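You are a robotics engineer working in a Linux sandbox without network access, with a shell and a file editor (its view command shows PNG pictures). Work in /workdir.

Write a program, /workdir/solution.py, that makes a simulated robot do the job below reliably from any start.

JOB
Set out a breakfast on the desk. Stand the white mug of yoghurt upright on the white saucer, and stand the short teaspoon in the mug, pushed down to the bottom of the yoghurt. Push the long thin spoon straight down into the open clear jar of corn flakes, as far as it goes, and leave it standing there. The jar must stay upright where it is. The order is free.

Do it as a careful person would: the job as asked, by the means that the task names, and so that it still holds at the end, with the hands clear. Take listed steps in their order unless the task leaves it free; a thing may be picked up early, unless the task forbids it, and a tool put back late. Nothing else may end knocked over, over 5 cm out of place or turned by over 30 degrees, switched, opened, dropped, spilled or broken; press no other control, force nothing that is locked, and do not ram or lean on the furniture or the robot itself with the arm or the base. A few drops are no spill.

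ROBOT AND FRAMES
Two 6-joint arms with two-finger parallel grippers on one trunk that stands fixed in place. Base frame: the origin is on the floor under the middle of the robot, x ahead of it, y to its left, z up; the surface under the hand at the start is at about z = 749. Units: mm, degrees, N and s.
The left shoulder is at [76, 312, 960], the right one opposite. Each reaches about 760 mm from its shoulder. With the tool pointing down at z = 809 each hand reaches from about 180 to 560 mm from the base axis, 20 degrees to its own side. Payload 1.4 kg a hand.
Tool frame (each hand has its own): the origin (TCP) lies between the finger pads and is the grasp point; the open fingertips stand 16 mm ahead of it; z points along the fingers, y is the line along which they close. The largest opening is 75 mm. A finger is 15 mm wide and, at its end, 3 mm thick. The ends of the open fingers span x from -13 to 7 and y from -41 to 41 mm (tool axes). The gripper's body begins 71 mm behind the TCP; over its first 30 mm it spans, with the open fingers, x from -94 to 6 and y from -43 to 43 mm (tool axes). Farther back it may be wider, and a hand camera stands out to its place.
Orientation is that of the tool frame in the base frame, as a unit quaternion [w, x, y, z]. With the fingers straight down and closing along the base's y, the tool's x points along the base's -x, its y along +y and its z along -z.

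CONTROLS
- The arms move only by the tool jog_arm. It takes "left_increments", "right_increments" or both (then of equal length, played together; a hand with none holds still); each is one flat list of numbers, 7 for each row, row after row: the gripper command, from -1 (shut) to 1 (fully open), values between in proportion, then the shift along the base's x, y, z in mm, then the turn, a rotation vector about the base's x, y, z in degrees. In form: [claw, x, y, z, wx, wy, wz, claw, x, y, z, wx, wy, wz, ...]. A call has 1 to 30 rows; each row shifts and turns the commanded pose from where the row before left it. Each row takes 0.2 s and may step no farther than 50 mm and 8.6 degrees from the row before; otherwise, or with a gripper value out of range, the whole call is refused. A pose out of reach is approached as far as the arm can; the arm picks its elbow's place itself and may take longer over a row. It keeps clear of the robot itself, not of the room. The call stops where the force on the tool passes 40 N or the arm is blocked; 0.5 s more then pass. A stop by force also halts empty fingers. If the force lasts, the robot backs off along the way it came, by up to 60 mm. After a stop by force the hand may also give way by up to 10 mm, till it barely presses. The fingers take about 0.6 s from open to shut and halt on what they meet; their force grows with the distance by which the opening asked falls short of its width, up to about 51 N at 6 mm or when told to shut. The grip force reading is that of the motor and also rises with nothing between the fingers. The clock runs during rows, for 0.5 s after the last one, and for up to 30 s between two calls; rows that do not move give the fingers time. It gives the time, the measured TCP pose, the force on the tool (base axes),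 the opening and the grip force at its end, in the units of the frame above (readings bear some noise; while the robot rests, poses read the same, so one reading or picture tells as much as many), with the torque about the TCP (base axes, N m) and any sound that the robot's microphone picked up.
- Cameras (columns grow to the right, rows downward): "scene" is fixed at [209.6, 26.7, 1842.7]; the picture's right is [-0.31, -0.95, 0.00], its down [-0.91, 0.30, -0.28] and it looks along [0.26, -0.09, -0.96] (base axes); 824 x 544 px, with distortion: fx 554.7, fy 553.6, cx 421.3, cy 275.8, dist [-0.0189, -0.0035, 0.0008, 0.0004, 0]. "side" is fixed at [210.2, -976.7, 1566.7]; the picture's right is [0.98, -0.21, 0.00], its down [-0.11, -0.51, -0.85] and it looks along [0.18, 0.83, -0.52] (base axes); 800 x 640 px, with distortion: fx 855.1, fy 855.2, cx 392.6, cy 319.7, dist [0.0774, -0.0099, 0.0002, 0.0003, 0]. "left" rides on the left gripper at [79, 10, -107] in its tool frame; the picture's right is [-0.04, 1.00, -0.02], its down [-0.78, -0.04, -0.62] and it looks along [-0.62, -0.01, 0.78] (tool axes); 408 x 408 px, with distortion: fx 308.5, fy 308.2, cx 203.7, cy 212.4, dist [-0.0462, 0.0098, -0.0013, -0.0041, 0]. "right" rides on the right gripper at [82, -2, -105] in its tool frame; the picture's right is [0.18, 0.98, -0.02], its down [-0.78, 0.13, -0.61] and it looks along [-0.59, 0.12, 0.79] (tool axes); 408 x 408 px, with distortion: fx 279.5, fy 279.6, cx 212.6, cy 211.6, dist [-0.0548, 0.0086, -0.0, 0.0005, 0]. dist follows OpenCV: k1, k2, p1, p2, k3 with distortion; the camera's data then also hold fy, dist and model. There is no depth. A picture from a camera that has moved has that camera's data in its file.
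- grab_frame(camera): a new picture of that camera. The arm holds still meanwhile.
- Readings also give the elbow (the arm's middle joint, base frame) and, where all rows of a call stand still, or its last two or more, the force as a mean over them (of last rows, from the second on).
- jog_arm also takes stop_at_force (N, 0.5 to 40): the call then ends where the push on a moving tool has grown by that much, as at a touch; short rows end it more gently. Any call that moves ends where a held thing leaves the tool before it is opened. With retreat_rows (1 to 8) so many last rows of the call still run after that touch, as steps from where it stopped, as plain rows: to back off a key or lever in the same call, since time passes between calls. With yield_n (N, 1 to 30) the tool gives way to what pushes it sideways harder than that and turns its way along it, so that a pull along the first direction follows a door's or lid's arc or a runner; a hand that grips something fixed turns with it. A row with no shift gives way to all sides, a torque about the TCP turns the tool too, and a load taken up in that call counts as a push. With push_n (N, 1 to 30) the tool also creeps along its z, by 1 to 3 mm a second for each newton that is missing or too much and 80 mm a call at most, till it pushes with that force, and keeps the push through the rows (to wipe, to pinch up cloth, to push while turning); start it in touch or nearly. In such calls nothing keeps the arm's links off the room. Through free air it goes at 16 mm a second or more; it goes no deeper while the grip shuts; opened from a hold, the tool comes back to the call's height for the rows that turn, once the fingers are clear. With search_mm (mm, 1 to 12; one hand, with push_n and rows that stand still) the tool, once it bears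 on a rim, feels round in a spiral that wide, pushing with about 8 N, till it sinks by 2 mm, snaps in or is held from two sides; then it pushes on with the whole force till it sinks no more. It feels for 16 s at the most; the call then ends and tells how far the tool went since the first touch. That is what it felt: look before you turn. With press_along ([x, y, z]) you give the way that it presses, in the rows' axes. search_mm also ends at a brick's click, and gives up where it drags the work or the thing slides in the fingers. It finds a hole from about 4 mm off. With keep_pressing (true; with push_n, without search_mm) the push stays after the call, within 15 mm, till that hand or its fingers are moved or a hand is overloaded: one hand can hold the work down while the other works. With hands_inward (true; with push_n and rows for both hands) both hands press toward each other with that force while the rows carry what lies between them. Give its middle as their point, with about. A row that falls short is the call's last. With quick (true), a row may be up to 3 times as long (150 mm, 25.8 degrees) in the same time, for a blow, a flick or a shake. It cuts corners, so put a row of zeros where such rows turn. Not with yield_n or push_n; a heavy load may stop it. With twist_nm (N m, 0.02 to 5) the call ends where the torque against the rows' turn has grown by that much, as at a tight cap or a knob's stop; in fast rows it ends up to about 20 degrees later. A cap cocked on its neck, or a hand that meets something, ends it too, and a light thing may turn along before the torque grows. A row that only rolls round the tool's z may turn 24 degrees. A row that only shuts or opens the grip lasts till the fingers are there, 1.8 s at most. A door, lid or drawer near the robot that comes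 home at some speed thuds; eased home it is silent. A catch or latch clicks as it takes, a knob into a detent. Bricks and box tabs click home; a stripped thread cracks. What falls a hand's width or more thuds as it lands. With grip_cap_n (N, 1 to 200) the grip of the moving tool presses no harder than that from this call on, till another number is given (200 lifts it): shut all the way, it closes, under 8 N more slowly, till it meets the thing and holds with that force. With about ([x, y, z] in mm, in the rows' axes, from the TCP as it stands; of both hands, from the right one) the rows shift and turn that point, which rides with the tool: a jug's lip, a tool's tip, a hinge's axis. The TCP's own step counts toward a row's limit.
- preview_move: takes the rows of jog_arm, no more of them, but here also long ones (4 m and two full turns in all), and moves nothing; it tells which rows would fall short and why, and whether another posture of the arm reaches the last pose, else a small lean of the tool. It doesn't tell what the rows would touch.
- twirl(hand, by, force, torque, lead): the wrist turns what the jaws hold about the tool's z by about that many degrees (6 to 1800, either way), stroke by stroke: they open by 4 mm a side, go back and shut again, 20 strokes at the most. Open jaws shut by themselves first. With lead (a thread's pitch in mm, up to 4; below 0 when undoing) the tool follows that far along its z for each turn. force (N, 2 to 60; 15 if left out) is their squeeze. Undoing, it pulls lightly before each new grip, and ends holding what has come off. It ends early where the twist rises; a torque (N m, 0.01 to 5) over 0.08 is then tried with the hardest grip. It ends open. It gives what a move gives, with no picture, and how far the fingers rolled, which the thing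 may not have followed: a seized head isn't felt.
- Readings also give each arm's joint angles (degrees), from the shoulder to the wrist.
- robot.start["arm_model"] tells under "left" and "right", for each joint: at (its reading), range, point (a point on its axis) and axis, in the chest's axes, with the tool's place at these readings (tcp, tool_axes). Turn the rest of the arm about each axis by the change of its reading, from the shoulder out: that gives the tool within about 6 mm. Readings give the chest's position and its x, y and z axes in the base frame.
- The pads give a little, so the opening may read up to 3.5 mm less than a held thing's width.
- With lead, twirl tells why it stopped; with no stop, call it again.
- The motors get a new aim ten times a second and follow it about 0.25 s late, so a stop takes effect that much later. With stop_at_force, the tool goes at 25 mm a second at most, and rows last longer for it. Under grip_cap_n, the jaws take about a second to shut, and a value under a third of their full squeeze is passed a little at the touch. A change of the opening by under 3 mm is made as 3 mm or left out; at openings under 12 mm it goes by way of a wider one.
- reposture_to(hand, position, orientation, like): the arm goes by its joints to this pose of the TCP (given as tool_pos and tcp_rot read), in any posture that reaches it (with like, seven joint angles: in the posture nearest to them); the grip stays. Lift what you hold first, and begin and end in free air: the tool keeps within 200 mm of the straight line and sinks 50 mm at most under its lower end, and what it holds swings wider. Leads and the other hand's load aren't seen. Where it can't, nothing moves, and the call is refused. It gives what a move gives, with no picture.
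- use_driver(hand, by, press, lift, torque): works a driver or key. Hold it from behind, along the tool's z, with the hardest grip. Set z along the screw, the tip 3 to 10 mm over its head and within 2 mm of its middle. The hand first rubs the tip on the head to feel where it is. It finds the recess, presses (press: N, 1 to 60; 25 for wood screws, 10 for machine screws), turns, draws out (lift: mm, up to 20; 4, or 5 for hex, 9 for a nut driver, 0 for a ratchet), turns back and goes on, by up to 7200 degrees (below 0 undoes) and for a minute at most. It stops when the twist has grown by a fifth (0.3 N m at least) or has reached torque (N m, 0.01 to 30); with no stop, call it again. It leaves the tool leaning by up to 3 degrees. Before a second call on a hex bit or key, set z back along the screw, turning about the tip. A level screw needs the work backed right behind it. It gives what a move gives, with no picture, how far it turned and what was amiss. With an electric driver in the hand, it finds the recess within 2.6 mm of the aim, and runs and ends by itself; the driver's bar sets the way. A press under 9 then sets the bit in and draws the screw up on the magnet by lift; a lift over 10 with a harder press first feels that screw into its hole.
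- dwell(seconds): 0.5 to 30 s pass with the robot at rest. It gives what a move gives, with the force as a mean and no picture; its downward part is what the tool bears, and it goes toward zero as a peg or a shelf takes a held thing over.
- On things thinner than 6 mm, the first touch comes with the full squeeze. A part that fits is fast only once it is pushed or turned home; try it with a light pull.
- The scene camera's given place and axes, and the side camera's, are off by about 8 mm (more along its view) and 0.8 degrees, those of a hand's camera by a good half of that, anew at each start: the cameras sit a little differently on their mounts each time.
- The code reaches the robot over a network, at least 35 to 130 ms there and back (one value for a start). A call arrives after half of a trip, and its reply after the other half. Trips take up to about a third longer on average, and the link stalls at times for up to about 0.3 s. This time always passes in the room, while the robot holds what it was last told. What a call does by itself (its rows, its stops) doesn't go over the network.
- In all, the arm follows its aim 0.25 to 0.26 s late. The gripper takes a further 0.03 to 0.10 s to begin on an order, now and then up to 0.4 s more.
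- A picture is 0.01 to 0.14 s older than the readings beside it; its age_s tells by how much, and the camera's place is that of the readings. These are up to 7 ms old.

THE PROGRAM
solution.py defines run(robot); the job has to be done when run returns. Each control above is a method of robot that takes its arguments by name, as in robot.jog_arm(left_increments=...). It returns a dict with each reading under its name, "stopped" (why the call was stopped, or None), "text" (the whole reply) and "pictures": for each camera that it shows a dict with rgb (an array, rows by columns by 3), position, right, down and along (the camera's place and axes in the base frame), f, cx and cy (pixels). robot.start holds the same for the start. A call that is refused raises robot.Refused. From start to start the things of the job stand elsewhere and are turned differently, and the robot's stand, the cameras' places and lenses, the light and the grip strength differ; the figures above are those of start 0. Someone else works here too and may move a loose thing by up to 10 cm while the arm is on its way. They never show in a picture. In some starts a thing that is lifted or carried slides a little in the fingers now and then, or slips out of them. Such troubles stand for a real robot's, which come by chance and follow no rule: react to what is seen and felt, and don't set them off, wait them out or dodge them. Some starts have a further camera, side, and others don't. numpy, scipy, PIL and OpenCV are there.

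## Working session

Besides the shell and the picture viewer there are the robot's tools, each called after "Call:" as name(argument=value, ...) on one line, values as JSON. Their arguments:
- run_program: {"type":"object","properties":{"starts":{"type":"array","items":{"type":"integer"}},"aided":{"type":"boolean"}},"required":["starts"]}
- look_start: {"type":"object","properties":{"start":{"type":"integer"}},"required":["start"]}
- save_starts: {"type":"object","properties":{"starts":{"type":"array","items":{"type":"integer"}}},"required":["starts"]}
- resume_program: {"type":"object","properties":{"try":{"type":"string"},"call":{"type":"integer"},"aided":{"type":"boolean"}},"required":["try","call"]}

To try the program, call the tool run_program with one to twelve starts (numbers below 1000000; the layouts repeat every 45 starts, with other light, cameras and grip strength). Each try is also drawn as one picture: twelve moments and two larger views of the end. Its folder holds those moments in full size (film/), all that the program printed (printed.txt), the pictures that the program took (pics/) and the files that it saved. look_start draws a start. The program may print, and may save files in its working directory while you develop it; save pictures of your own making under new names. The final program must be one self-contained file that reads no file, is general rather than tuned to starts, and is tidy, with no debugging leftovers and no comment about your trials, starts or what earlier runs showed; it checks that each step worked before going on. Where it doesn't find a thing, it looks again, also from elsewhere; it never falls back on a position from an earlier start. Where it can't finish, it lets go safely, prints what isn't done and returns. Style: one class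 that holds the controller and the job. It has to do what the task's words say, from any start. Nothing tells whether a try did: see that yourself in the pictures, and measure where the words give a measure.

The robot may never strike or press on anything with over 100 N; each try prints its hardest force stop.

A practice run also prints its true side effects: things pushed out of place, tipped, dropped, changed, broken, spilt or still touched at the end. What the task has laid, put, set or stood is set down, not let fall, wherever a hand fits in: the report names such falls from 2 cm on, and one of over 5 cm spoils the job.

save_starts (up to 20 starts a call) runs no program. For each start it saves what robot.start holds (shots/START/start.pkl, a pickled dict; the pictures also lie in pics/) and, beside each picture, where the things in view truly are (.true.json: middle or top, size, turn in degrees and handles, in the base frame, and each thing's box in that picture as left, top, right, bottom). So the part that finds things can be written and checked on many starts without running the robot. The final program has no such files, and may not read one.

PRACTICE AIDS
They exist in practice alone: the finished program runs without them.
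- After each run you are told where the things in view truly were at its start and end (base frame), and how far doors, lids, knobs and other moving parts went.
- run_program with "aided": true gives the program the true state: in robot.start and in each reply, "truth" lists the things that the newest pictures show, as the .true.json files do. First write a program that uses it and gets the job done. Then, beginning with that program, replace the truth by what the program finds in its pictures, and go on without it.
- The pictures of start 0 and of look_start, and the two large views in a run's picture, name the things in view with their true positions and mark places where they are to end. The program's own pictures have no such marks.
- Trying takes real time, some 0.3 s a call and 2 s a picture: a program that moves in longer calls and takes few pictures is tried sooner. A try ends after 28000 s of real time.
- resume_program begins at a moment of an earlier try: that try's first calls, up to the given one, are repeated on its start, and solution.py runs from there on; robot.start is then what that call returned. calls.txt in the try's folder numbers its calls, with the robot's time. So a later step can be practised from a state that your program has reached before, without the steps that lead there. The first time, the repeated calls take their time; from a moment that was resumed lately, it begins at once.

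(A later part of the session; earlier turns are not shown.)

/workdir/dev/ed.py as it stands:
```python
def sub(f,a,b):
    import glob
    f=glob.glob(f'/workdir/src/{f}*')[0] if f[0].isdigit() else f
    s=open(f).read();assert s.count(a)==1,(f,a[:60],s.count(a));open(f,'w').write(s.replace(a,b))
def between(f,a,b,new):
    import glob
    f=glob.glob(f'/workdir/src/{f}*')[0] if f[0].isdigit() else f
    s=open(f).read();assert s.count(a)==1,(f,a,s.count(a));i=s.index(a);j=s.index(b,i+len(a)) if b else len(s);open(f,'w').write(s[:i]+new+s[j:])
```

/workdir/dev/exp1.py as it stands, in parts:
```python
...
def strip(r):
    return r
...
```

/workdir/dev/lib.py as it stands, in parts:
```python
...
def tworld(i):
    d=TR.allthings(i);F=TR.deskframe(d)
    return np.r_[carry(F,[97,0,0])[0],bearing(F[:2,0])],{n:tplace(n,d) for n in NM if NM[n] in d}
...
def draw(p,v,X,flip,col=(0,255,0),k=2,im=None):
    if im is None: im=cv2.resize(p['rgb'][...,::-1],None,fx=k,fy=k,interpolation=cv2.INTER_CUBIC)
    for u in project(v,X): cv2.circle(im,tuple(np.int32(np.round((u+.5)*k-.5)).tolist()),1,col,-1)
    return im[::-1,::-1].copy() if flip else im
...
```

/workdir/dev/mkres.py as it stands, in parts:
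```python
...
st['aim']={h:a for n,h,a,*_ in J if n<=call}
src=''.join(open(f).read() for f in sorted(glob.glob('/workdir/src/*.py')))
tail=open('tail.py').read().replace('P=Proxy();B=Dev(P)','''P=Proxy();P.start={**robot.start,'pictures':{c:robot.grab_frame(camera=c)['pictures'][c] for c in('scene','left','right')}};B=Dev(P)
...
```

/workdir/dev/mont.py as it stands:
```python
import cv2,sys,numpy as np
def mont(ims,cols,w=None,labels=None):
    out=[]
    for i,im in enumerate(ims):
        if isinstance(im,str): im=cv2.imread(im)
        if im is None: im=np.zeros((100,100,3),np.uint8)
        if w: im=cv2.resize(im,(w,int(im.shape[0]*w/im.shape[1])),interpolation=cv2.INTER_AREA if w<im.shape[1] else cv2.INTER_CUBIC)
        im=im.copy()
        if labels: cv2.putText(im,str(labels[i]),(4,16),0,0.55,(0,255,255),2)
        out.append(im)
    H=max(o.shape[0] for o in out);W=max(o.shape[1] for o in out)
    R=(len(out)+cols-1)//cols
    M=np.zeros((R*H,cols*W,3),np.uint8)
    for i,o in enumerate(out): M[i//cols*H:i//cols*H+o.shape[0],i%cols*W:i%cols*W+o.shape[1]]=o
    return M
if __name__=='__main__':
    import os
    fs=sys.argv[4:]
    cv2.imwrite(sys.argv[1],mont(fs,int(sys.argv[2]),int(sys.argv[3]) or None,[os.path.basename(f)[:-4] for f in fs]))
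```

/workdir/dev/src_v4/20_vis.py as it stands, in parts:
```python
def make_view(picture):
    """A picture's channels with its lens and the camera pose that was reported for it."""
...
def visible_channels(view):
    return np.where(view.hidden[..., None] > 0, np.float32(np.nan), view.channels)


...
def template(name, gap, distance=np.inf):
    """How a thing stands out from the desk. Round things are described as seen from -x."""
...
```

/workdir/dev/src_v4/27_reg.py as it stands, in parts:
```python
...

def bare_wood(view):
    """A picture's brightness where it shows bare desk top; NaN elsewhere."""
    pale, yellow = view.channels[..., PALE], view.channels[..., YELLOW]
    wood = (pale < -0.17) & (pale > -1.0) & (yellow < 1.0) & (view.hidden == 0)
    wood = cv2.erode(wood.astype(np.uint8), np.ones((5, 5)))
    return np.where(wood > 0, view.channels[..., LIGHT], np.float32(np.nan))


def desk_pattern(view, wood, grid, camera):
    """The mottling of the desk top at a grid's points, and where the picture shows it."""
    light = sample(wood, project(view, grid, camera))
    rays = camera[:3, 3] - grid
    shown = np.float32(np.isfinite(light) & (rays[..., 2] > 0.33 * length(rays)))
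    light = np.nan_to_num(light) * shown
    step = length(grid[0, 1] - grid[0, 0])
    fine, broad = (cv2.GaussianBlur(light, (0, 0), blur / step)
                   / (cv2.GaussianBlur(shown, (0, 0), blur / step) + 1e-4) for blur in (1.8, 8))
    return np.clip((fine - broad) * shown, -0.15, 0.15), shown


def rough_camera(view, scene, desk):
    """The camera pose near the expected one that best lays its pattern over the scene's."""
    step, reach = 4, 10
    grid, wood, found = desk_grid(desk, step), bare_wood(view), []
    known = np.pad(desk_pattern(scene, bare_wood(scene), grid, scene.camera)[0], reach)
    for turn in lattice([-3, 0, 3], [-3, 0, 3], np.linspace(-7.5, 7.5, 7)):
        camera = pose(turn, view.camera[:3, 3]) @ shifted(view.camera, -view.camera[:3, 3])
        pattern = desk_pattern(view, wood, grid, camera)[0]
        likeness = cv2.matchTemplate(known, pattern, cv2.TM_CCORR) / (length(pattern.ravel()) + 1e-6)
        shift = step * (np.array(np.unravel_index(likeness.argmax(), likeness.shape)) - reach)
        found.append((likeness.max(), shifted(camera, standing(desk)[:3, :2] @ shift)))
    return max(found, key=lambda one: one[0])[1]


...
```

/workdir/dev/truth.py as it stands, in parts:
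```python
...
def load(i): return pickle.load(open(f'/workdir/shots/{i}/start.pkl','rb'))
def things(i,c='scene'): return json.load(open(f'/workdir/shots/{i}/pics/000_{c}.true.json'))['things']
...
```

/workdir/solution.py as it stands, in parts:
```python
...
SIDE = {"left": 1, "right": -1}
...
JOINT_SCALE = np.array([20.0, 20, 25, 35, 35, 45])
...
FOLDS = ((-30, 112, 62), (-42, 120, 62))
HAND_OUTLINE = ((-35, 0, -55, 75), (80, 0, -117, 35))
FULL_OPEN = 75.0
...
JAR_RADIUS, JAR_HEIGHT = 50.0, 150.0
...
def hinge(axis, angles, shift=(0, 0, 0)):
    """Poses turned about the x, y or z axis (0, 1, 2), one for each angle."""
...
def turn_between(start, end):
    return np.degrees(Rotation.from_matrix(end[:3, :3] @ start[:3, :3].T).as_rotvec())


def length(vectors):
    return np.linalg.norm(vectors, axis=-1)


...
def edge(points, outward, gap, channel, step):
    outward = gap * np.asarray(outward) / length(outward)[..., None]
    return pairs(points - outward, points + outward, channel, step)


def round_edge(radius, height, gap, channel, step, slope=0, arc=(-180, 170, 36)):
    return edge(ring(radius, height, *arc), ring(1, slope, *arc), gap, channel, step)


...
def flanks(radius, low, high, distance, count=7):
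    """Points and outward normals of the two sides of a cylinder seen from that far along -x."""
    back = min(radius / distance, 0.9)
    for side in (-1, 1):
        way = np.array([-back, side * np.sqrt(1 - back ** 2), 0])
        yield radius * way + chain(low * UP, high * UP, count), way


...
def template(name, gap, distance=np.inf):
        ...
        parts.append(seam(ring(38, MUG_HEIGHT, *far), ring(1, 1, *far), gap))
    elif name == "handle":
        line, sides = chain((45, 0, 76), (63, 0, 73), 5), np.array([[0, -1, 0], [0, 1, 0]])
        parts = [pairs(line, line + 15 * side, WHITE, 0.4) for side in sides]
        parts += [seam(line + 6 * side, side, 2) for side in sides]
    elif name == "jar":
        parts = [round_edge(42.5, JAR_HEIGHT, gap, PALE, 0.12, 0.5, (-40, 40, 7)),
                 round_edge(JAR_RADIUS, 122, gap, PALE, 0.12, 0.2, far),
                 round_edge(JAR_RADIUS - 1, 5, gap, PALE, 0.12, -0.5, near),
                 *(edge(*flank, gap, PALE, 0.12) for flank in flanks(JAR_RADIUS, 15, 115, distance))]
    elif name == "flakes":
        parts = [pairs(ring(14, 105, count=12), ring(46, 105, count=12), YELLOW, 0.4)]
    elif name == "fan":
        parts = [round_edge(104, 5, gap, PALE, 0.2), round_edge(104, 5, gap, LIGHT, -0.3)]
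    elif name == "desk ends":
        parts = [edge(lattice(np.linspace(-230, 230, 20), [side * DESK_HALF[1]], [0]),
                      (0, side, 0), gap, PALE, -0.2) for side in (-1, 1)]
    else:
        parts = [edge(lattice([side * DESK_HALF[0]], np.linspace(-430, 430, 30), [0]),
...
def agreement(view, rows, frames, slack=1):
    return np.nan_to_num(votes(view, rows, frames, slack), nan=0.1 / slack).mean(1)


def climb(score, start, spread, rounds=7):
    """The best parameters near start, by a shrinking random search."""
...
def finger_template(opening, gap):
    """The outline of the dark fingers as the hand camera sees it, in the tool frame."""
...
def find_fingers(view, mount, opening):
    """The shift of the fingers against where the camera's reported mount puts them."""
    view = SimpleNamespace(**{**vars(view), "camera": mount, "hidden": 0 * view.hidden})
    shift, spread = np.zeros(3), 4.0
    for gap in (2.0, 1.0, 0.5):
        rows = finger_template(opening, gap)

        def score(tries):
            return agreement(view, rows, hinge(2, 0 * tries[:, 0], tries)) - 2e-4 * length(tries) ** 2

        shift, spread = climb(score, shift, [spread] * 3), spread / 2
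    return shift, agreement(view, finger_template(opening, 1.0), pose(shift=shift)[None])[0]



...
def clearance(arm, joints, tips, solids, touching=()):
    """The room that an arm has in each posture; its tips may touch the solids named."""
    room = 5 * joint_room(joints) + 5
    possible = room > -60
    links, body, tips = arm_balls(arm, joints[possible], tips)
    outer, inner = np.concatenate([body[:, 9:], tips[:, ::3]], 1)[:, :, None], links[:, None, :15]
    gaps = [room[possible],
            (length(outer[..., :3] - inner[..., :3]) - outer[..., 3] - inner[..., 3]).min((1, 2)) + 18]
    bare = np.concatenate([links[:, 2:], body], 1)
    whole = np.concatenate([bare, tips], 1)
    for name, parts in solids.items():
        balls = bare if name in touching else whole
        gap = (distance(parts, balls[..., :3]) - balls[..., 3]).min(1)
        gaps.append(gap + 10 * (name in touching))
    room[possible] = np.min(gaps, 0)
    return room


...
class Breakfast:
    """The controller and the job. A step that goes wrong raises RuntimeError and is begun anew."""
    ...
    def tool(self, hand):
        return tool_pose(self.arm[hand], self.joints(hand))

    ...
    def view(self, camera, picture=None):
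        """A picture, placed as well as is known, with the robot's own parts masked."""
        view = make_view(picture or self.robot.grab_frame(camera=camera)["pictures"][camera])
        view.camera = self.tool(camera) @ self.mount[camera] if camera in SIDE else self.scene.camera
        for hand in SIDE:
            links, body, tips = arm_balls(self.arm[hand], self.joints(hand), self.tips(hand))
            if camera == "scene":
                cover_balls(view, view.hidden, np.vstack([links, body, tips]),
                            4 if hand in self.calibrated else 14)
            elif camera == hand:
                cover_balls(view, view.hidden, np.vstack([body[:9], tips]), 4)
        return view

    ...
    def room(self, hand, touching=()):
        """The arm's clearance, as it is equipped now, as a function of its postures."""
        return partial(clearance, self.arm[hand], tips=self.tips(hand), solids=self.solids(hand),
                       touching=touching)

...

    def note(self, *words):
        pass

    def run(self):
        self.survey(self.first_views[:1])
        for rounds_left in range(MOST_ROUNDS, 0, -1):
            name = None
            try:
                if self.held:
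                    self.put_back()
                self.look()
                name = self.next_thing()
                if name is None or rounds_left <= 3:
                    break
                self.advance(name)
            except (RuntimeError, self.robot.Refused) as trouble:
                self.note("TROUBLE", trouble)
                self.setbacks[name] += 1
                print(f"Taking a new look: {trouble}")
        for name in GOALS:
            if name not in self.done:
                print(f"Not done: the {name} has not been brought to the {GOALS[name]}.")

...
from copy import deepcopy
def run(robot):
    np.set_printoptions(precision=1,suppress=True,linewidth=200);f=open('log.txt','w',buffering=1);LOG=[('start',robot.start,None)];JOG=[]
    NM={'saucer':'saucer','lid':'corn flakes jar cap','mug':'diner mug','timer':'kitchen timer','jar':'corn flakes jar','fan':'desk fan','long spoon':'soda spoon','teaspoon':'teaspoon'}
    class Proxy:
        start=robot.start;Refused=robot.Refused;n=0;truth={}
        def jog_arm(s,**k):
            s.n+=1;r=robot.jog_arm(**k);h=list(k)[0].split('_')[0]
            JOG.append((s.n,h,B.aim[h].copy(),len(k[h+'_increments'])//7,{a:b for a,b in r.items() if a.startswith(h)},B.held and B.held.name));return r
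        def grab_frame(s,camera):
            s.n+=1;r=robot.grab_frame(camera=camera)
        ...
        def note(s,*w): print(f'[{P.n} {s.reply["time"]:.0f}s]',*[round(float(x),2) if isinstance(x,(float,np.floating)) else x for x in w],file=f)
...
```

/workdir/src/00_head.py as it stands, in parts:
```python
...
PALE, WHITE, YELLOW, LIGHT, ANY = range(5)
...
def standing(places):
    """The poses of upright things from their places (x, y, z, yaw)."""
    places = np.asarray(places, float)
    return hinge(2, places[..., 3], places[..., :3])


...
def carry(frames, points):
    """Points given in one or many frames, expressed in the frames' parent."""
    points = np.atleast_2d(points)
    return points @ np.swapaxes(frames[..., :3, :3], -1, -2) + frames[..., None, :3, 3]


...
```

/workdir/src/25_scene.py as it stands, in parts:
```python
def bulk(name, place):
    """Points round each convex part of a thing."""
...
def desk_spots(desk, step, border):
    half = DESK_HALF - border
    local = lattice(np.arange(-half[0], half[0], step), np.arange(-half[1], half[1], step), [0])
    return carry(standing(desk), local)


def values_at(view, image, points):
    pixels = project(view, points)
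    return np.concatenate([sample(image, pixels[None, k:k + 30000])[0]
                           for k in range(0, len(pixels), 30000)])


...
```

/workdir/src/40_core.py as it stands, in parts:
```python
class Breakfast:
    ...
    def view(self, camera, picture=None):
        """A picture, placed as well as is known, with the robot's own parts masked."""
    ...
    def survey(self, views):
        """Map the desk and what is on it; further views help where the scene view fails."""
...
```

```bash
cd /workdir/dev; export OMP_NUM_THREADS=1 OPENBLAS_NUM_THREADS=1
cat > e.py <<'E'
from ed import *
between('27','def bare_wood(view):','def desk_pattern','''def bare_wood(view, desk):
    """A picture's brightness where it shows bare desk top; NaN elsewhere."""
    pale, yellow = (visible_channels(view)[..., channel] for channel in (PALE, YELLOW))
    typical = np.nanpercentile(np.r_[values_at(view, pale, desk_spots(desk, 15, 0)), -0.4], 35)
    wood = np.uint8((pale < 0.4 * typical) & (pale > -1.0) & (yellow < 1.0))
    wood = cv2.erode(cv2.medianBlur(wood, 5), np.ones((5, 5)))
    return np.where(wood > 0, view.channels[..., LIGHT], np.float32(np.nan))


''')
f='/workdir/src/27_reg.py';s=open(f).read().replace('bare_wood(view),','bare_wood(view, desk),').replace('bare_wood(view)\n','bare_wood(view, desk)\n').replace('bare_wood(scene)','bare_wood(scene, desk)');open(f,'w').write(s)
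E
python3 e.py; grep -n bare_wood ../src/*.py | cut -c1-140; awk 'length>100 {print FILENAME": "FNR": "$0}' ../src/*.py; time python3 fake.py 2>&1 | cut -c1-150
```

```text
../src/27_reg.py:7:def bare_wood(view, desk):
../src/27_reg.py:31:    grid, wood, found = desk_grid(desk, step), bare_wood(view, desk), []
../src/27_reg.py:32:    known = np.pad(desk_pattern(scene, bare_wood(scene, desk), grid, scene.camera)[0], reach)
../src/27_reg.py:73:    grid, wood = desk_grid(desk, step), bare_wood(view, desk)
../src/27_reg.py:74:    known = desk_pattern(scene, bare_wood(scene, desk), grid, scene.camera)
../src/20_vis.py: 118:                  *(edge(*flank, gap, PALE, 0.12) for flank in flanks(JAR_RADIUS, 15, 115, distance))]
../src/25_scene.py: 165:             return agreement(view, rows, hinge(2, 0 * tries[:, 0], tries)) - 2e-4 * length(tries) ** 2
../src/27_reg.py: 36:         likeness = cv2.matchTemplate(known, pattern, cv2.TM_CCORR) / (length(pattern.ravel()) + 1e-6)
../src/30_plan.py: 69:             (length(outer[..., :3] - inner[..., :3]) - outer[..., 3] - inner[..., 3]).min((1, 2)) + 18]
../src/40_core.py: 49:         view.camera = self.tool(camera) @ self.mount[camera] if camera in SIDE else self.scene.camera
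../src/40_core.py: 100:         postures = random.uniform([-70, -10, 45, 10, -35, -75], [70, 60, 120, 80, 35, 75], (9000, 6))
../src/40_core.py: 113:             chosen.append(postures[length((postures[:, None] - chosen) / JOINT_SCALE).min(1).argmax()])
../src/40_core.py: 310:         self.note("   step", self.tool(hand)[:3, 3] - tool[:3, 3], turn_between(tool, self.tool(hand)),
../src/40_core.py: 311:                   "z %.1f" % (self.tool(hand)[2, 3] - self.height), self.reply[hand + "_contact_force"], self.width(hand))
../src/40_core.py: 484:         self.note("plan", name, plan.hand, plan.final, plan.worth, plan.take[:3, 2], plan.take[:3, 3])
0 10s 3 call |lL~16 |lL28 v19 calr |mR26 v34 |tR28 v38
1 11s 3 !no hand has room to bring the long spoon to the jar calr |mR~14 |mR30 v30 |tR~17 |tR24 v64 |lR~-29 call |lL~-9 |lL28 v30
2 5s 3 call |lL28 v22 calr |mR26 v32 |tR28 v38
3 5s 3 calr |lR~9 call |lL25 v39 |mR~15 |mR26 v22 |tL19 v44
4 9s 3 call |lL26 v23 calr |mR~17 |mR30 v10 |tL~21 |tL28 v46
5 9s 3 call |lL20 v39 calr |mR~17 |mR29 v24 |tR18 v64
6 6s 3 call |lL28 v22 calr |mR26 v36 |tR~21 |tR28 v44
7 10s 3 call |lL~20 |lL28 v40 calr |mR~16 |mR30 v22 |tR28 v56
8 8s 3 call |lL16 v35 calr |mR~0 |mR29 v20 |tL~21 |tL28 v42
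9 4s 3 calr |lR~1 |lR28 v40 |mR26 v40 |tR28 v64
10 12s 3 call |lL~22 |lL28 v35 calr |mR~17 |mR30 v30 |tR28 v64
11 5s 3 call |lL23 v18 calr |mR26 v52 |tR28 v48
12 7s 3 call |lL~5 |lL16 v41 calr |mR~15 |mR30 v26 |tR11 v64
13 4s 3 calr |lR20 v20 |mR~15 |mR29 v8 |tR28 v54
14 9s 3 call |lL~22 |lL28 v39 calr |mR~12 |mR30 v12 |tL28 v52
15 5s 3 call |lL~22 |lL28 v22 calr |mR26 v46 |tR~21 |tR28 v64
16 7s 3 call |lL~4 |lL27 v21 calr |mR26 v38 |tL~21 |tR28 v48
17 6s 3 call |lL21 v23 calr |mR26 v26 |tR28 v38
18 4s 3 calr |lR18 v32 |mR~17 |mR30 v14 |tR26 v62
19 8s 3 call |lL~22 |lL28 v38 !no hand has room to bring the mug to the saucer calr |mR~-29 |mR29 v18 |tR28 v34
20 4s 3 call |lL~10 |lL26 v20 |mL25 v16 |tL~21 |tL28 v58
21 9s 3 call |lL~22 |lL28 v24 calr |mR~15 |mR29 v44 |tR~21 |tR28 v52
22 6s 3 call calr |lL~22 |lR28 v42 |mR26 v36 |tR~21 |tR28 v54
24 5s 3 calr |lR28 v36 |mR~17 |mR30 v30 |tR~17 |tR28 v52
26 8s 3 call |lL14 v35 calr |mR26 v52 |tL~21 |tR28 v64
27 9s 3 call |lL~22 |lL28 v22 calr |mR~15 |mR30 v36 |tR28 v64
28 3s 3 calr |lR19 v40 |mR26 v52 |tR28 v64
29 7s 3 call |lL26 v41 calr |mR~15 |mR29 v30 |tL~21 |tR28 v54
30 6s 3 call |lL20 v40 calr |mR26 v32 |tR28 v52
31 12s 3 call |lL~6 |lL17 v42 calr |mR~17 |mR29 v20 |tL~21 |tR28 v60
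32 6s 3 call |lL~17 |lL28 v30 calr |mR26 v38 |tR28 v56
33 7s 3 call |lL24 v38 calr |mR~13 |mR29 v16 |tR28 v30
34 6s 3 call |lL26 v24 |mL~13 calr |mR26 v24 |tL~21 |tL28 v40
35 4s 3 calr |lR21 v28 |mR26 v46 |tR~21 |tR28 v30
36 7s 3 call |lL24 v20 calr |mR~17 |mR30 v38 |tR28 v64
37 4s 3 calr |lR~9 |lR28 v39 |mR26 v46 |tR~21 |tR28 v54
38 4s 3 calr |lR~22 |lR28 v40 |mR26 v36 |tR26 v32
39 7s 3 call |lL25 v20 calr |mR~12 |mR29 v52 |tR28 v36
40 9s 3 call |lL28 v24 calr |mR~17 |mR29 v52 |tR24 v32
41 9s 3 call |lL26 v39 calr |mR~17 |mR29 v20 |tR28 v50
42 8s 3 calr |lR23 v40 |mR~17 |mR30 v22 |tR28 v64
43 8s 3 call |lL~16 |lL24 v21 calr |mR~15 |mR29 v40 |tR21 v46
44 6s 3 call |lL~14 |lL28 v39 calr |mR26 v34 |tR15 v62
real	2m31.639s
user	4m46.323s
sys	0m8.604s
```

```bash
cd /workdir/dev; export OMP_NUM_THREADS=1 OPENBLAS_NUM_THREADS=1
cat > e.py <<'E'
from ed import *
sub('20','''                 round_edge(JAR_RADIUS - 1, 5, gap, PALE, 0.12, -0.5, near),
                 *(edge(*flank, gap, PALE, 0.12) for flank in flanks(JAR_RADIUS, 15, 115, distance))]
''','''                 round_edge(JAR_RADIUS - 1, 5, gap, PALE, 0.12, -0.5, near)]
        parts += [edge(*flank, gap, PALE, 0.12) for flank in flanks(JAR_RADIUS, 15, 115, distance)]
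''')
between('25','''    shift, spread = np.zeros(3), 4.0
''','    return shift, agreement','''
    def score(gap, shifts):
        frames = hinge(2, np.zeros(len(shifts)), shifts)
        return agreement(view, finger_template(opening, gap), frames) - 2e-4 * length(shifts) ** 2

    shift = np.zeros(3)
    for gap in (2.0, 1.0, 0.5):
        shift = climb(partial(score, gap), shift, [2 * gap] * 3)
''')
sub('25','"""The shift of the fingers against where the camera\'s reported mount puts them."""','"""How far the fingers lie from where the camera\'s mount puts them, and how well they fit."""')
sub('27','likeness = cv2.matchTemplate(known, pattern, cv2.TM_CCORR) / (length(pattern.ravel()) + 1e-6)','likeness = cv2.matchTemplate(known, pattern, cv2.TM_CCORR) / (cv2.norm(pattern) + 1e-6)')
sub('30','''    gaps = [room[possible],
            (length(outer[..., :3] - inner[..., :3]) - outer[..., 3] - inner[..., 3]).min((1, 2)) + 18]
''','''    from_itself = length(outer[..., :3] - inner[..., :3]) - outer[..., 3] - inner[..., 3]
    gaps = [room[possible], from_itself.min((1, 2)) + 18]
''')
sub('40','''        view.camera = self.tool(camera) @ self.mount[camera] if camera in SIDE else self.scene.camera
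''','''        fixed = camera == "scene"
        view.camera = self.scene.camera if fixed else self.tool(camera) @ self.mount[camera]
''')
sub('40','            if camera == "scene":\n','            if fixed:\n')
sub('40','random.uniform([-70, -10, 45, 10, -35, -75], [70, 60, 120, 80, 35, 75], (9000, 6))','random.uniform(*LOOKING_RANGE, (9000, 6))')
sub('00','HAND_OUTLINE =','LOOKING_RANGE = ((-70, -10, 45, 10, -35, -75), (70, 60, 120, 80, 35, 75))\nHAND_OUTLINE =')
sub('40','''            chosen.append(postures[length((postures[:, None] - chosen) / JOINT_SCALE).min(1).argmax()])
''','''            novelty = length((postures[:, None] - chosen) / JOINT_SCALE).min(1)
            chosen.append(postures[novelty.argmax()])
''')
sub('40','''turn_between(tool, self.tool(hand)),
                  "z''','''turn_between(tool, self.tool(hand)), "z''')
sub('40','except (RuntimeError, self.robot.Refused) as trouble:','except (RuntimeError, ValueError, cv2.error, self.robot.Refused) as trouble:')
E
python3 e.py
cat > final.py <<'E'
import glob,re
parts=[open(f).read().strip('\n') for f in sorted(glob.glob('/workdir/src/*.py'))]+['def run(robot):\n    Breakfast(robot).run()']
s='\n\n\n'.join(parts)+'\n'
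s=s.replace('    def note(self, *words):\n        pass\n\n','')
s=re.sub(r'(?m)^ +self\.note\(.*\n','',s);s=re.sub(r'(?m)^ +self\.view\(hand\)\n','',s)
assert 'note' not in s and max(map(len,s.split('\n')))<=100 and '\n\n\n\n' not in s
open('/workdir/solution.py','w').write(s);print(s.count('\n'),'lines')
E
python3 final.py; cd ..; python3 -c "import solution"; python3 -m pyflakes solution.py 2>&1 | head; python3 - <<'E'
import re
s=open('/workdir/solution.py').read()
for n in set(re.findall(r'\b[A-Z][A-Z_]{2,}\b',s))|set(re.findall(r'def (\w+)',s)):
    if len(re.findall(r'\b'+n+r'\b',s))<2: print('unused',n)
E
```

```text
1412 lines
python3.13: No module named pyflakes
unused MORPH_ELLIPSE
unused INTER_LINEAR
unused MORPH_TOPHAT
unused __init__
unused TM_CCORR
unused TM_CCOEFF_NORMED
```

Call:
run_program(starts=[2023,1999])

```text
start 2023: the program ran to its end; ended at 427 s after 240 calls; force stops 0; side effects: none; picture: runs/032_start2023/film.png
truly, at the start (base frame, mm): diner mug middle [697.0, -72.0, 802.0], turned -88.0 degrees; saucer middle [479.0, -183.0, 766.0], turned -49.0 degrees; teaspoon middle [350.0, -46.0, 758.0], turned -19.0 degrees; soda spoon middle [346.0, 210.0, 758.0], turned -102.0 degrees; corn flakes jar middle [459.0, 126.0, 830.0], turned -9.0 degrees; dial middle [324.0, -241.0, 803.0], turned to 0.0 degrees (shut 0.0, open 355.0); kitchen timer middle [324.0, -241.0, 773.0], turned -110.0 degrees; desk fan speed dial middle [503.0, 347.0, 803.0], turned to 0.0 degrees (shut 0.0, open 120.0); desk fan vanes middle [529.0, 334.0, 1021.0], turned to 0.0 degrees (shut 0.0, open 180.0); desk fan middle [565.0, 315.0, 955.0], turned -118.0 degrees; permit file drawer middle [357.0, -628.0, 797.0], slid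 to 0.0 (shut 0.0, open 360.0); sales ledger middle [457.0, -651.0, 1008.0], turned -7.0 degrees; desk drawer middle [434.0, 68.0, 647.0], slid to 0.0 (shut 0.0, open 300.0); corn flakes jar cap middle [621.0, 113.0, 763.0], turned 159.0 degrees
truly, at the end (base frame, mm): diner mug middle [474.0, -198.0, 811.0], turned -113.0 degrees; saucer middle [479.0, -183.0, 766.0], turned -49.0 degrees; teaspoon middle [454.0, -171.0, 846.0], turned -21.0 degrees; soda spoon middle [442.0, 104.0, 867.0], turned 50.0 degrees; corn flakes jar middle [459.0, 126.0, 830.0], turned -9.0 degrees; desk fan vanes middle [529.0, 334.0, 1021.0], turned to 0.0 degrees (shut 0.0, open 180.0); dial middle [324.0, -241.0, 803.0], turned to 0.0 degrees (shut 0.0, open 355.0); kitchen timer middle [324.0, -241.0, 773.0], turned -110.0 degrees; desk fan speed dial middle [503.0, 347.0, 803.0], turned to 0.0 degrees (shut 0.0, open 120.0); desk fan middle [565.0, 315.0, 955.0], turned -118.0 degrees; sales ledger middle [457.0, -651.0, 1008.0], turned -7.0 degrees; permit file drawer middle [357.0, -628.0, 797.0], slid to 0.0 (shut 0.0, open 360.0)
truly, parts that move: dial turns from 0 (shut) to 355 (open) degrees: 0 at the start, 0 to 0 on the way, 0 at the end; desk fan speed dial turns from 0 (shut) to 120 (open) degrees: 0 at the start, 0 to 0 on the way, 0 at the end; desk fan vanes turns from 0 (shut) to 180 (open) degrees: 0 at the start, 0 to 0 on the way, 0 at the end; permit file drawer slides from 0 (shut) to 360 (open) mm: 0 at the start, 0 to 0 on the way, 0 at the end; desk drawer slides from 0 (shut) to 300 (open) mm: 0 at the start, 0 to 0 on the way, 0 at the end; first aid cabinet door turns from 0 (shut) to 105 (open) degrees: 0 at the start, 0 to 0 on the way, 0 at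 the end

start 1999: the program ran to its end; ended at 1059 s after 482 calls; force stops 0; side effects: fan tipped; fan was pushed out of place; picture: runs/032_start1999/film.png
truly, at the start (base frame, mm): diner mug middle [757.0, -94.0, 793.0], turned -97.0 degrees; saucer middle [583.0, -123.0, 756.0], turned 45.0 degrees; teaspoon middle [374.0, -150.0, 748.0], turned 95.0 degrees; soda spoon middle [465.0, 163.0, 748.0], turned -113.0 degrees; corn flakes jar middle [615.0, 65.0, 821.0], turned 61.0 degrees; dial middle [469.0, -339.0, 793.0], turned to 0.0 degrees (shut 0.0, open 355.0); kitchen timer middle [469.0, -339.0, 763.0], turned -43.0 degrees; desk fan speed dial middle [672.0, 373.0, 793.0], turned to 0.0 degrees (shut 0.0, open 120.0); desk fan middle [716.0, 318.0, 945.0], turned -141.0 degrees; desk fan vanes middle [690.0, 351.0, 1011.0], turned to 0.0 degrees (shut 0.0, open 180.0); desk drawer middle [488.0, -9.0, 638.0], slid to 0.0 (shut 0.0, open 300.0); permit file drawer middle [414.0, -705.0, 787.0], slid to 0.0 (shut 0.0, open 360.0); corn flakes jar cap middle [758.0, 81.0, 754.0], turned 122.0 degrees
truly, at the end (base frame, mm): diner mug middle [570.0, -121.0, 802.0], turned -179.0 degrees; saucer middle [583.0, -123.0, 756.0], turned 45.0 degrees; teaspoon middle [564.0, -135.0, 835.0], turned 23.0 degrees; soda spoon middle [590.0, 78.0, 857.0], turned -20.0 degrees; corn flakes jar middle [615.0, 65.0, 821.0], turned 61.0 degrees; dial middle [469.0, -339.0, 793.0], turned to 0.0 degrees (shut 0.0, open 355.0); kitchen timer middle [469.0, -339.0, 763.0], turned -43.0 degrees
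truly, parts that move: dial turns from 0 (shut) to 355 (open) degrees: 0 at the start, 0 to 0 on the way, 0 at the end; desk fan speed dial turns from 0 (shut) to 120 (open) degrees: 0 at the start, 0 to 0 on the way, 0 at the end; desk fan vanes turns from 0 (shut) to 180 (open) degrees: 0 at the start, -1 to 0.2 on the way, 0.2 at the end; desk drawer slides from 0 (shut) to 300 (open) mm: 0 at the start, 0 to 0 on the way, 0 at the end; permit file drawer slides from 0 (shut) to 360 (open) mm: 0 at the start, 0 to 0 on the way, 0 at the end; first aid cabinet door turns from 0 (shut) to 105 (open) degrees: 0 at the start, 0 to 0 on the way, 0 at the end
Taking a new look: stopped in row 20 (left hand): the arm was blocked (forearm on something outside); the commanded pose is now the measured one
Taking a new look: no hand has room to bring the mug to the saucer
Taking a new look: the mug is no longer where it was
Taking a new look: the mug is not in the fingers
Taking a new look: the mug is no longer where it was
```

View /workdir/runs/032_start1999/film.png

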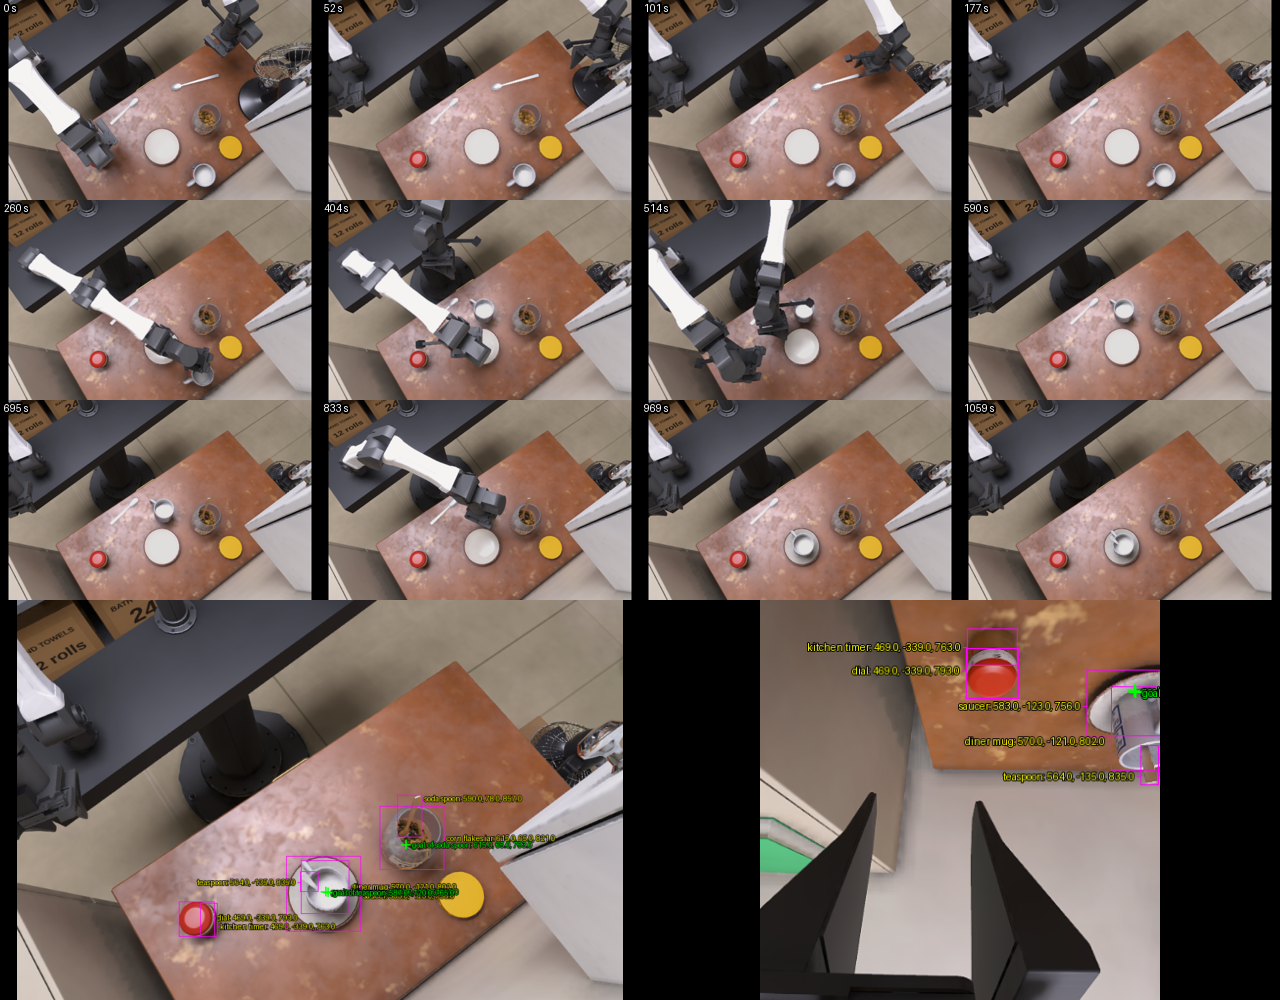

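```bash
cd /workdir/runs/032_start1999; ls; ls pics | head -50 | tr '\n' ' '; head -30 calls.txt | cut -c1-150; grep -n -i "stop\|block" calls.txt | cut -c1-200
```

```text
calls.txt
film
film.png
pics
printed.txt
solution.py
000_left.json 000_left.png 000_right.json 000_right.png 000_scene.json 000_scene.png 000_side.json 000_side.png 004_scene.json 004_scene.png 008_left.json 008_left.png 013_scene.json 013_scene.png 017_left.json 017_left.png 021_left.json 021_left.png 025_left.json 025_left.png 029_left.json 029_left.png 033_left.json 033_left.png 037_left.json 037_left.png 041_scene.json 041_scene.png 047_scene.json 047_scene.png 048_left.json 048_left.png 067_scene.json 067_scene.png 105_scene.json 105_scene.png 106_scene.json 106_scene.png 110_right.json 110_right.png 113_right.json 113_right.png 117_right.json 117_right.png 120_right.json 120_right.png 124_right.json 124_right.png 127_right.json 127_right.png 1 9.1 s jog_arm
2 12.4 s jog_arm
3 12.5 s grab_frame
4 23.9 s jog_arm
5 24.8 s jog_arm
6 24.9 s grab_frame
7 29.2 s jog_arm
8 34.8 s jog_arm
9 34.9 s grab_frame
10 46.0 s jog_arm
11 47.0 s jog_arm
12 47.0 s grab_frame
13 52.2 s jog_arm
14 53.1 s jog_arm
15 53.1 s grab_frame
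16 58.4 s jog_arm
17 59.3 s jog_arm
18 59.4 s grab_frame
19 65.3 s jog_arm
20 66.3 s jog_arm
21 66.3 s grab_frame
22 71.5 s jog_arm
23 72.4 s jog_arm
24 72.5 s grab_frame
25 77.5 s jog_arm
26 78.4 s jog_arm
27 78.5 s grab_frame
28 87.5 s jog_arm
29 88.4 s jog_arm
30 88.5 s grab_frame
```

Call:
save_starts(starts=[1999])

```text
shots/1999: start.pkl, pics/000_scene.true.json, pics/000_right.true.json, pics/000_left.true.json, pics/000_side.true.json
```

```bash
cd /workdir/dev; export OMP_NUM_THREADS=1 OPENBLAS_NUM_THREADS=1; cat truth.py; cat ../runs/032_start1999/pics/004_scene.json | tr -d ' \n' | cut -c1-600; echo
cat > u1.py <<'E'
from lib import *
i=1999;S=TR.load(i);B=Breakfast(SimpleNamespace(start=S));B.survey(B.first_views[:1]);D,W=tworld(i);ims=[]
def show(pic,v,flip=False):
    im=draw(pic,v,np.vstack([np.vstack(bulk(n,p)) for n,p in B.things.items()]+[carry(standing(B.desk),template('desk',0)[:,:3])]),False,k=1)
    return draw(pic,v,np.vstack(bulk('fan',W['fan'])),flip,(0,0,255),1,im)
print(B.desk,D,B.things['fan'],W['fan'])
ims=[show(S['pictures'][k],v,k!='scene') for k,v in zip(('scene',*SIDE),B.first_views)]+[show(S['pictures']['side'],make_view(S['pictures']['side']))]
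pic={**S['pictures']['scene'],'rgb':cv2.imread('../runs/032_start1999/pics/004_scene.png')[...,::-1].copy()};B.survey([make_view(pic)]);print(B.desk,B.things['fan']);ims[2]=show(pic,B.scene)
cv2.imwrite('m1.png',mont(ims,2))
E
python3 u1.py
```

```text
import numpy as np, cv2, pickle, json
from scipy.optimize import least_squares
from kin import *
A=np.linspace(0,2*np.pi,72,endpoint=False)
def ring(r,z,cx=0): return np.c_[cx+r*np.cos(A),r*np.sin(A),np.full(len(A),z)]
def spoon(L): return np.r_[np.c_[L/2-19+19*np.cos(A),11.5*np.sin(A),np.full(len(A),2.5)],[[-L/2,5,0],[-L/2,-5,0],[-L/2,5,3],[-L/2,-5,3]]]
MODEL={'saucer':np.r_[ring(72,20),ring(35,0)],'corn flakes jar cap':np.r_[ring(44,0),ring(44,16)],'corn flakes jar':np.r_[ring(47,0),ring(50,4),ring(50,122),ring(42,150)],
 'diner mug':np.r_[ring(39,0,-16.5),ring(39,94,-16.5),[[55,0,49],[48,0,70],[48,0,28]]],'teaspoon':spoon(151),'soda spoon':spoon(216),'kitchen timer':np.r_[ring(31,0),ring(31,34)]}
def campose(p): 
    R=np.c_[p['right'],p['down'],p['along']];u,_,v=np.linalg.svd(R);return pose(u@v,p['position'])
def proj(p,C,X):
    Y=(X-C[:3,3])@C[:3,:3];x=Y[:,0]/Y[:,2];y=Y[:,1]/Y[:,2];k1,k2,p1,p2,k3=p['dist'];r=x*x+y*y;d=1+k1*r+k2*r*r
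    return np.c_[p['f']*(x*d+2*p1*x*y+p2*(r+2*x*x))+p['cx'],p['fy']*(y*d+p1*(r+2*y*y)+2*p2*x*y)+p['cy']]
def pts(t): return MODEL[t['name']]@rv([0,0,t['yaw']]).T+[t['centre'][0],t['centre'][1],t['foot_top_z'][0]]
def boxres(p,C,things):
    out=[];H,W=p['rgb'].shape[:2]
    for t in things:
        if t['name'] in MODEL and 'box' in t and t.get('tilt',0)==0:
            b=np.array(t['box'],float)
            if b[0]<-30 or b[1]<-30 or b[2]>W+30 or b[3]>H+30: continue
            u=proj(p,C,pts(t));out.append(np.r_[u.min(0),u.max(0)]-b)
    return np.array(out).reshape(-1,4)
def truecam(p,things):
    C0=campose(p)
    f=lambda x:pose(rv(x[:3])@C0[:3,:3],C0[:3,3]+x[3:])
    s=least_squares(lambda x:np.r_[boxres(p,f(x),things).ravel(),x[:3]/10,x[3:]/30],np.zeros(6),loss='soft_l1')
    return f(s.x),boxres(p,f(s.x),things)
import glob
STARTS=sorted(int(f.split('/')[3]) for f in glob.glob('/workdir/shots/*/pics/000_scene.true.json'))
def load(i): return pickle.load(open(f'/workdir/shots/{i}/start.pkl','rb'))
def things(i,c='scene'): return json.load(open(f'/workdir/shots/{i}/pics/000_{c}.true.json'))['things']
def allthings(i):
    d=allthings1(i)
    for j in STARTS:
        if j%45==i%45 and j!=i:
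            e=allthings1(j);dz=d['saucer']['centre'][2]-e['saucer']['centre'][2]
            if np.linalg.norm(np.subtract(d['saucer']['centre'],e['saucer']['centre'])[:2])>1: continue
            for n,t in e.items():
                if n not in d and 'foot_top_z' in t: t['centre'][2]+=dz;t['foot_top_z']=[z+dz for z in t['foot_top_z']];d[n]=t
    return d
def allthings1(i):
    d={}
    for c in ['left','right','side','scene']:
        d.update({t['name']:t for t in things(i,c)})
    return d
def deskframe(d):
    t=d['desk drawer'];c=np.array(t['centre']);h=np.array(t['handles'][0]);a=np.degrees(np.arctan2(c[1]-h[1],c[0]-h[0]))
    return pose(rv([0,0,a]),[c[0],c[1],d['saucer']['foot_top_z'][0]])
def ortho(p,C,F,x0,x1,y0,y1,s):
    xs=np.arange(x1,x0,-s);ys=np.arange(y1,y0,-s);Y,X=np.meshgrid(ys,xs)
    P=np.c_[X.ravel(),Y.ravel(),np.zeros(X.size)]@F[:3,:3].T+F[:3,3]
    u=proj(p,C,P).astype(np.float32).reshape(*X.shape,2)
    return cv2.remap(p['rgb'],u,None,cv2.INTER_CUBIC)
{"position":[648.8,-205.0,1748.3],"right":[0.6396,0.7687,0.0],"down":[0.7342,-0.6109,-0.2963],"along":[-0.2277,0.1895,-0.9551],"f":674.2,"cx":403.9,"cy":261.3,"fy":674.4,"dist":[0.0213,-0.0138,0.0005,-0.0007,0],"model":"radial","age_s":0.125}

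[583.  -23.1 749.   -4.6] [584.7 -16.6 746.   -4.5] [ 729.5 -441.2  749.   105.4] [ 713.  322.  746. -231.]
[583.  -24.1 749.   -4.5] [ 730.8 -441.1  749.   105.5]
```

View /workdir/dev/m1.png

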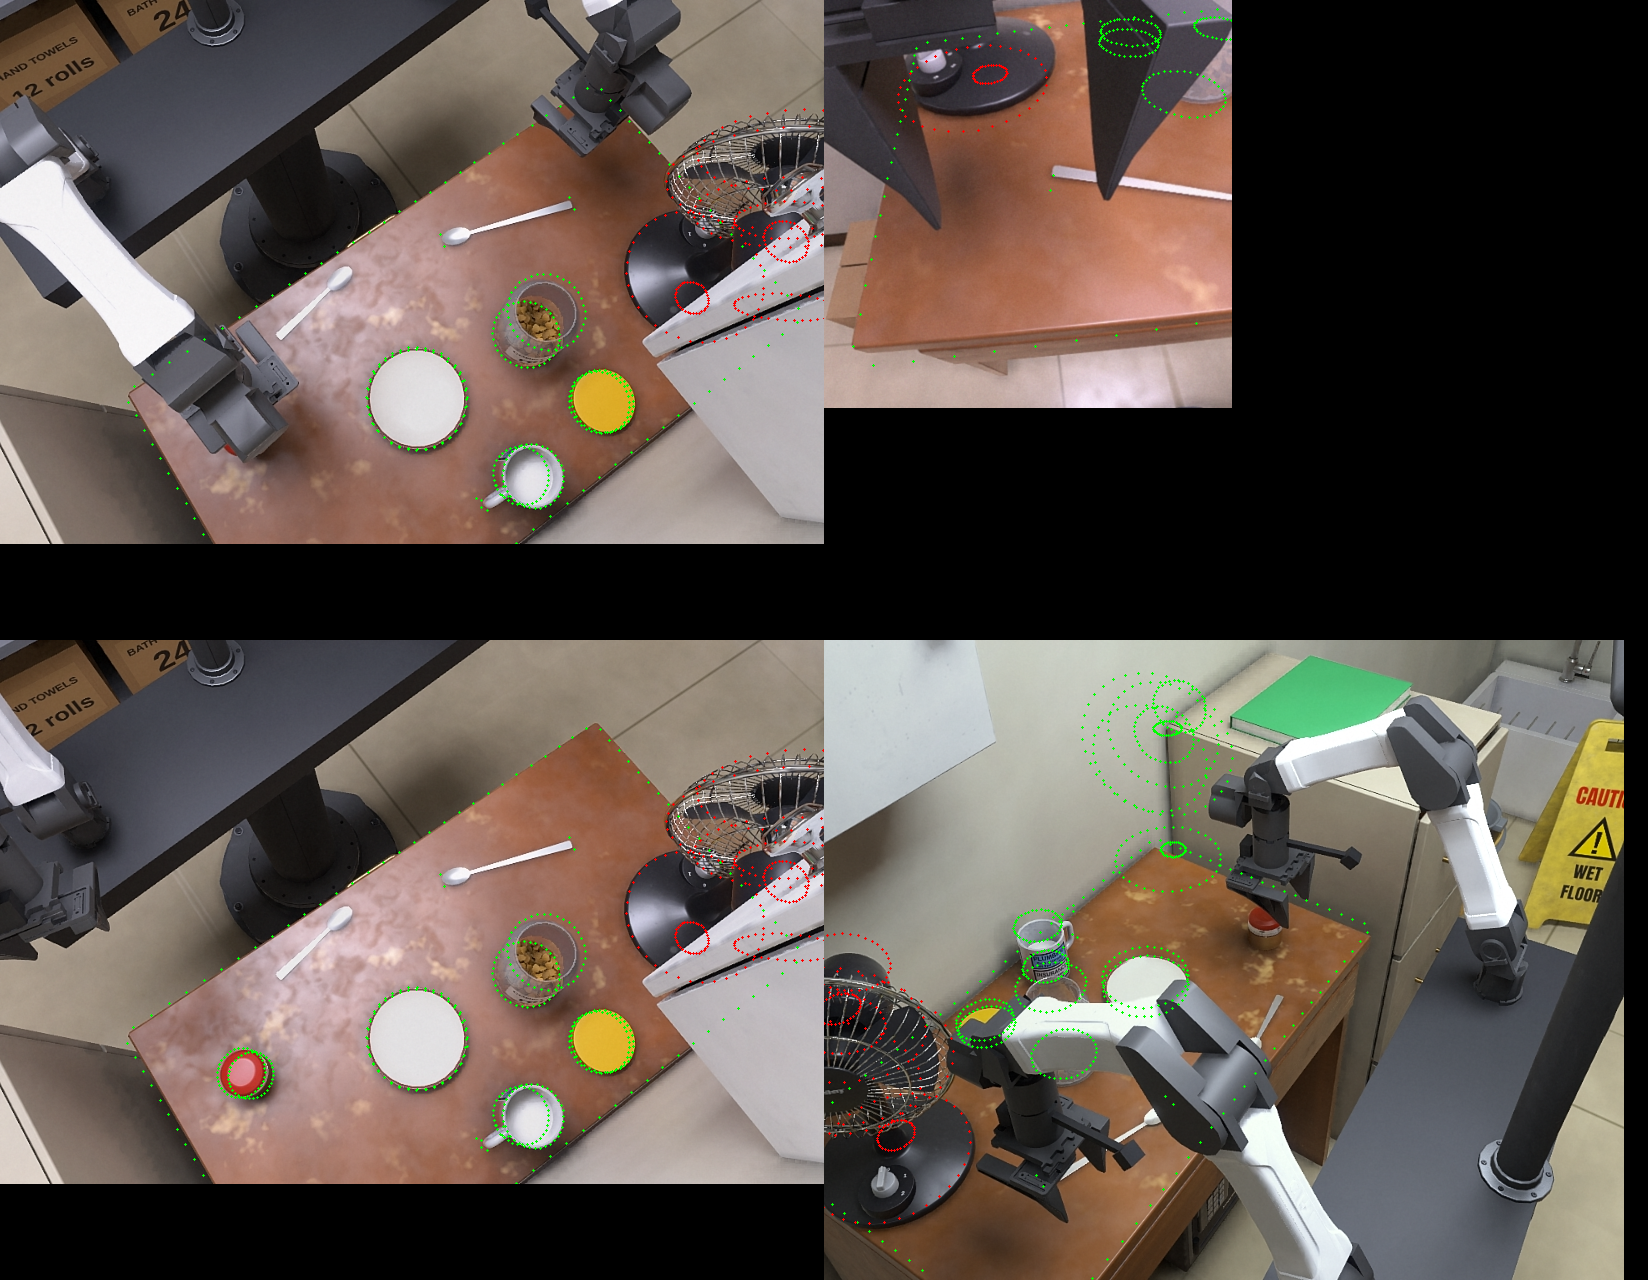

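Call:
save_starts(starts=[3000,3001,3002,3003,3004,3005,3006,3007,3008,3009,3010,3011,3012,3013,3014,3015,3016,3017,3018,3019])

```text
shots/3000: start.pkl, pics/000_scene.true.json, pics/000_right.true.json, pics/000_left.true.json, pics/000_side.true.json
shots/3001: start.pkl, pics/000_scene.true.json, pics/000_right.true.json, pics/000_left.true.json, pics/000_side.true.json
shots/3002: start.pkl, pics/000_scene.true.json, pics/000_right.true.json, pics/000_left.true.json, pics/000_side.true.json
shots/3003: start.pkl, pics/000_scene.true.json, pics/000_right.true.json, pics/000_left.true.json, pics/000_side.true.json
shots/3004: start.pkl, pics/000_scene.true.json, pics/000_right.true.json, pics/000_left.true.json, pics/000_side.true.json
shots/3005: start.pkl, pics/000_scene.true.json, pics/000_right.true.json, pics/000_left.true.json, pics/000_side.true.json
shots/3006: start.pkl, pics/000_scene.true.json, pics/000_right.true.json, pics/000_left.true.json, pics/000_side.true.json
shots/3007: start.pkl, pics/000_scene.true.json, pics/000_right.true.json, pics/000_left.true.json, pics/000_side.true.json
shots/3008: start.pkl, pics/000_scene.true.json, pics/000_right.true.json, pics/000_left.true.json, pics/000_side.true.json
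shots/3009: start.pkl, pics/000_scene.true.json, pics/000_right.true.json, pics/000_left.true.json, pics/000_side.true.json
shots/3010: start.pkl, pics/000_scene.true.json, pics/000_right.true.json, pics/000_left.true.json, pics/000_side.true.json
shots/3011: start.pkl, pics/000_scene.true.json, pics/000_right.true.json, pics/000_left.true.json, pics/000_side.true.json
shots/3012: start.pkl, pics/000_scene.true.json, pics/000_right.true.json, pics/000_left.true.json, pics/000_side.true.json
shots/3013: start.pkl, pics/000_scene.true.json, pics/000_right.true.json, pics/000_left.true.json, pics/000_side.true.json
shots/3014: start.pkl, pics/000_scene.true.json, pics/000_right.true.json, pics/000_left.true.json, pics/000_side.true.json
shots/3015: start.pkl, pics/000_scene.true.json, pics/000_right.true.json, pics/000_left.true.json, pics/000_side.true.json
shots/3016: start.pkl, pics/000_scene.true.json, pics/000_right.true.json, pics/000_left.true.json, pics/000_side.true.json
shots/3017: start.pkl, pics/000_scene.true.json, pics/000_right.true.json, pics/000_left.true.json, pics/000_side.true.json
shots/3018: start.pkl, pics/000_scene.true.json, pics/000_right.true.json, pics/000_left.true.json, pics/000_side.true.json
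shots/3019: start.pkl, pics/000_scene.true.json, pics/000_right.true.json, pics/000_left.true.json, pics/000_side.true.json
```

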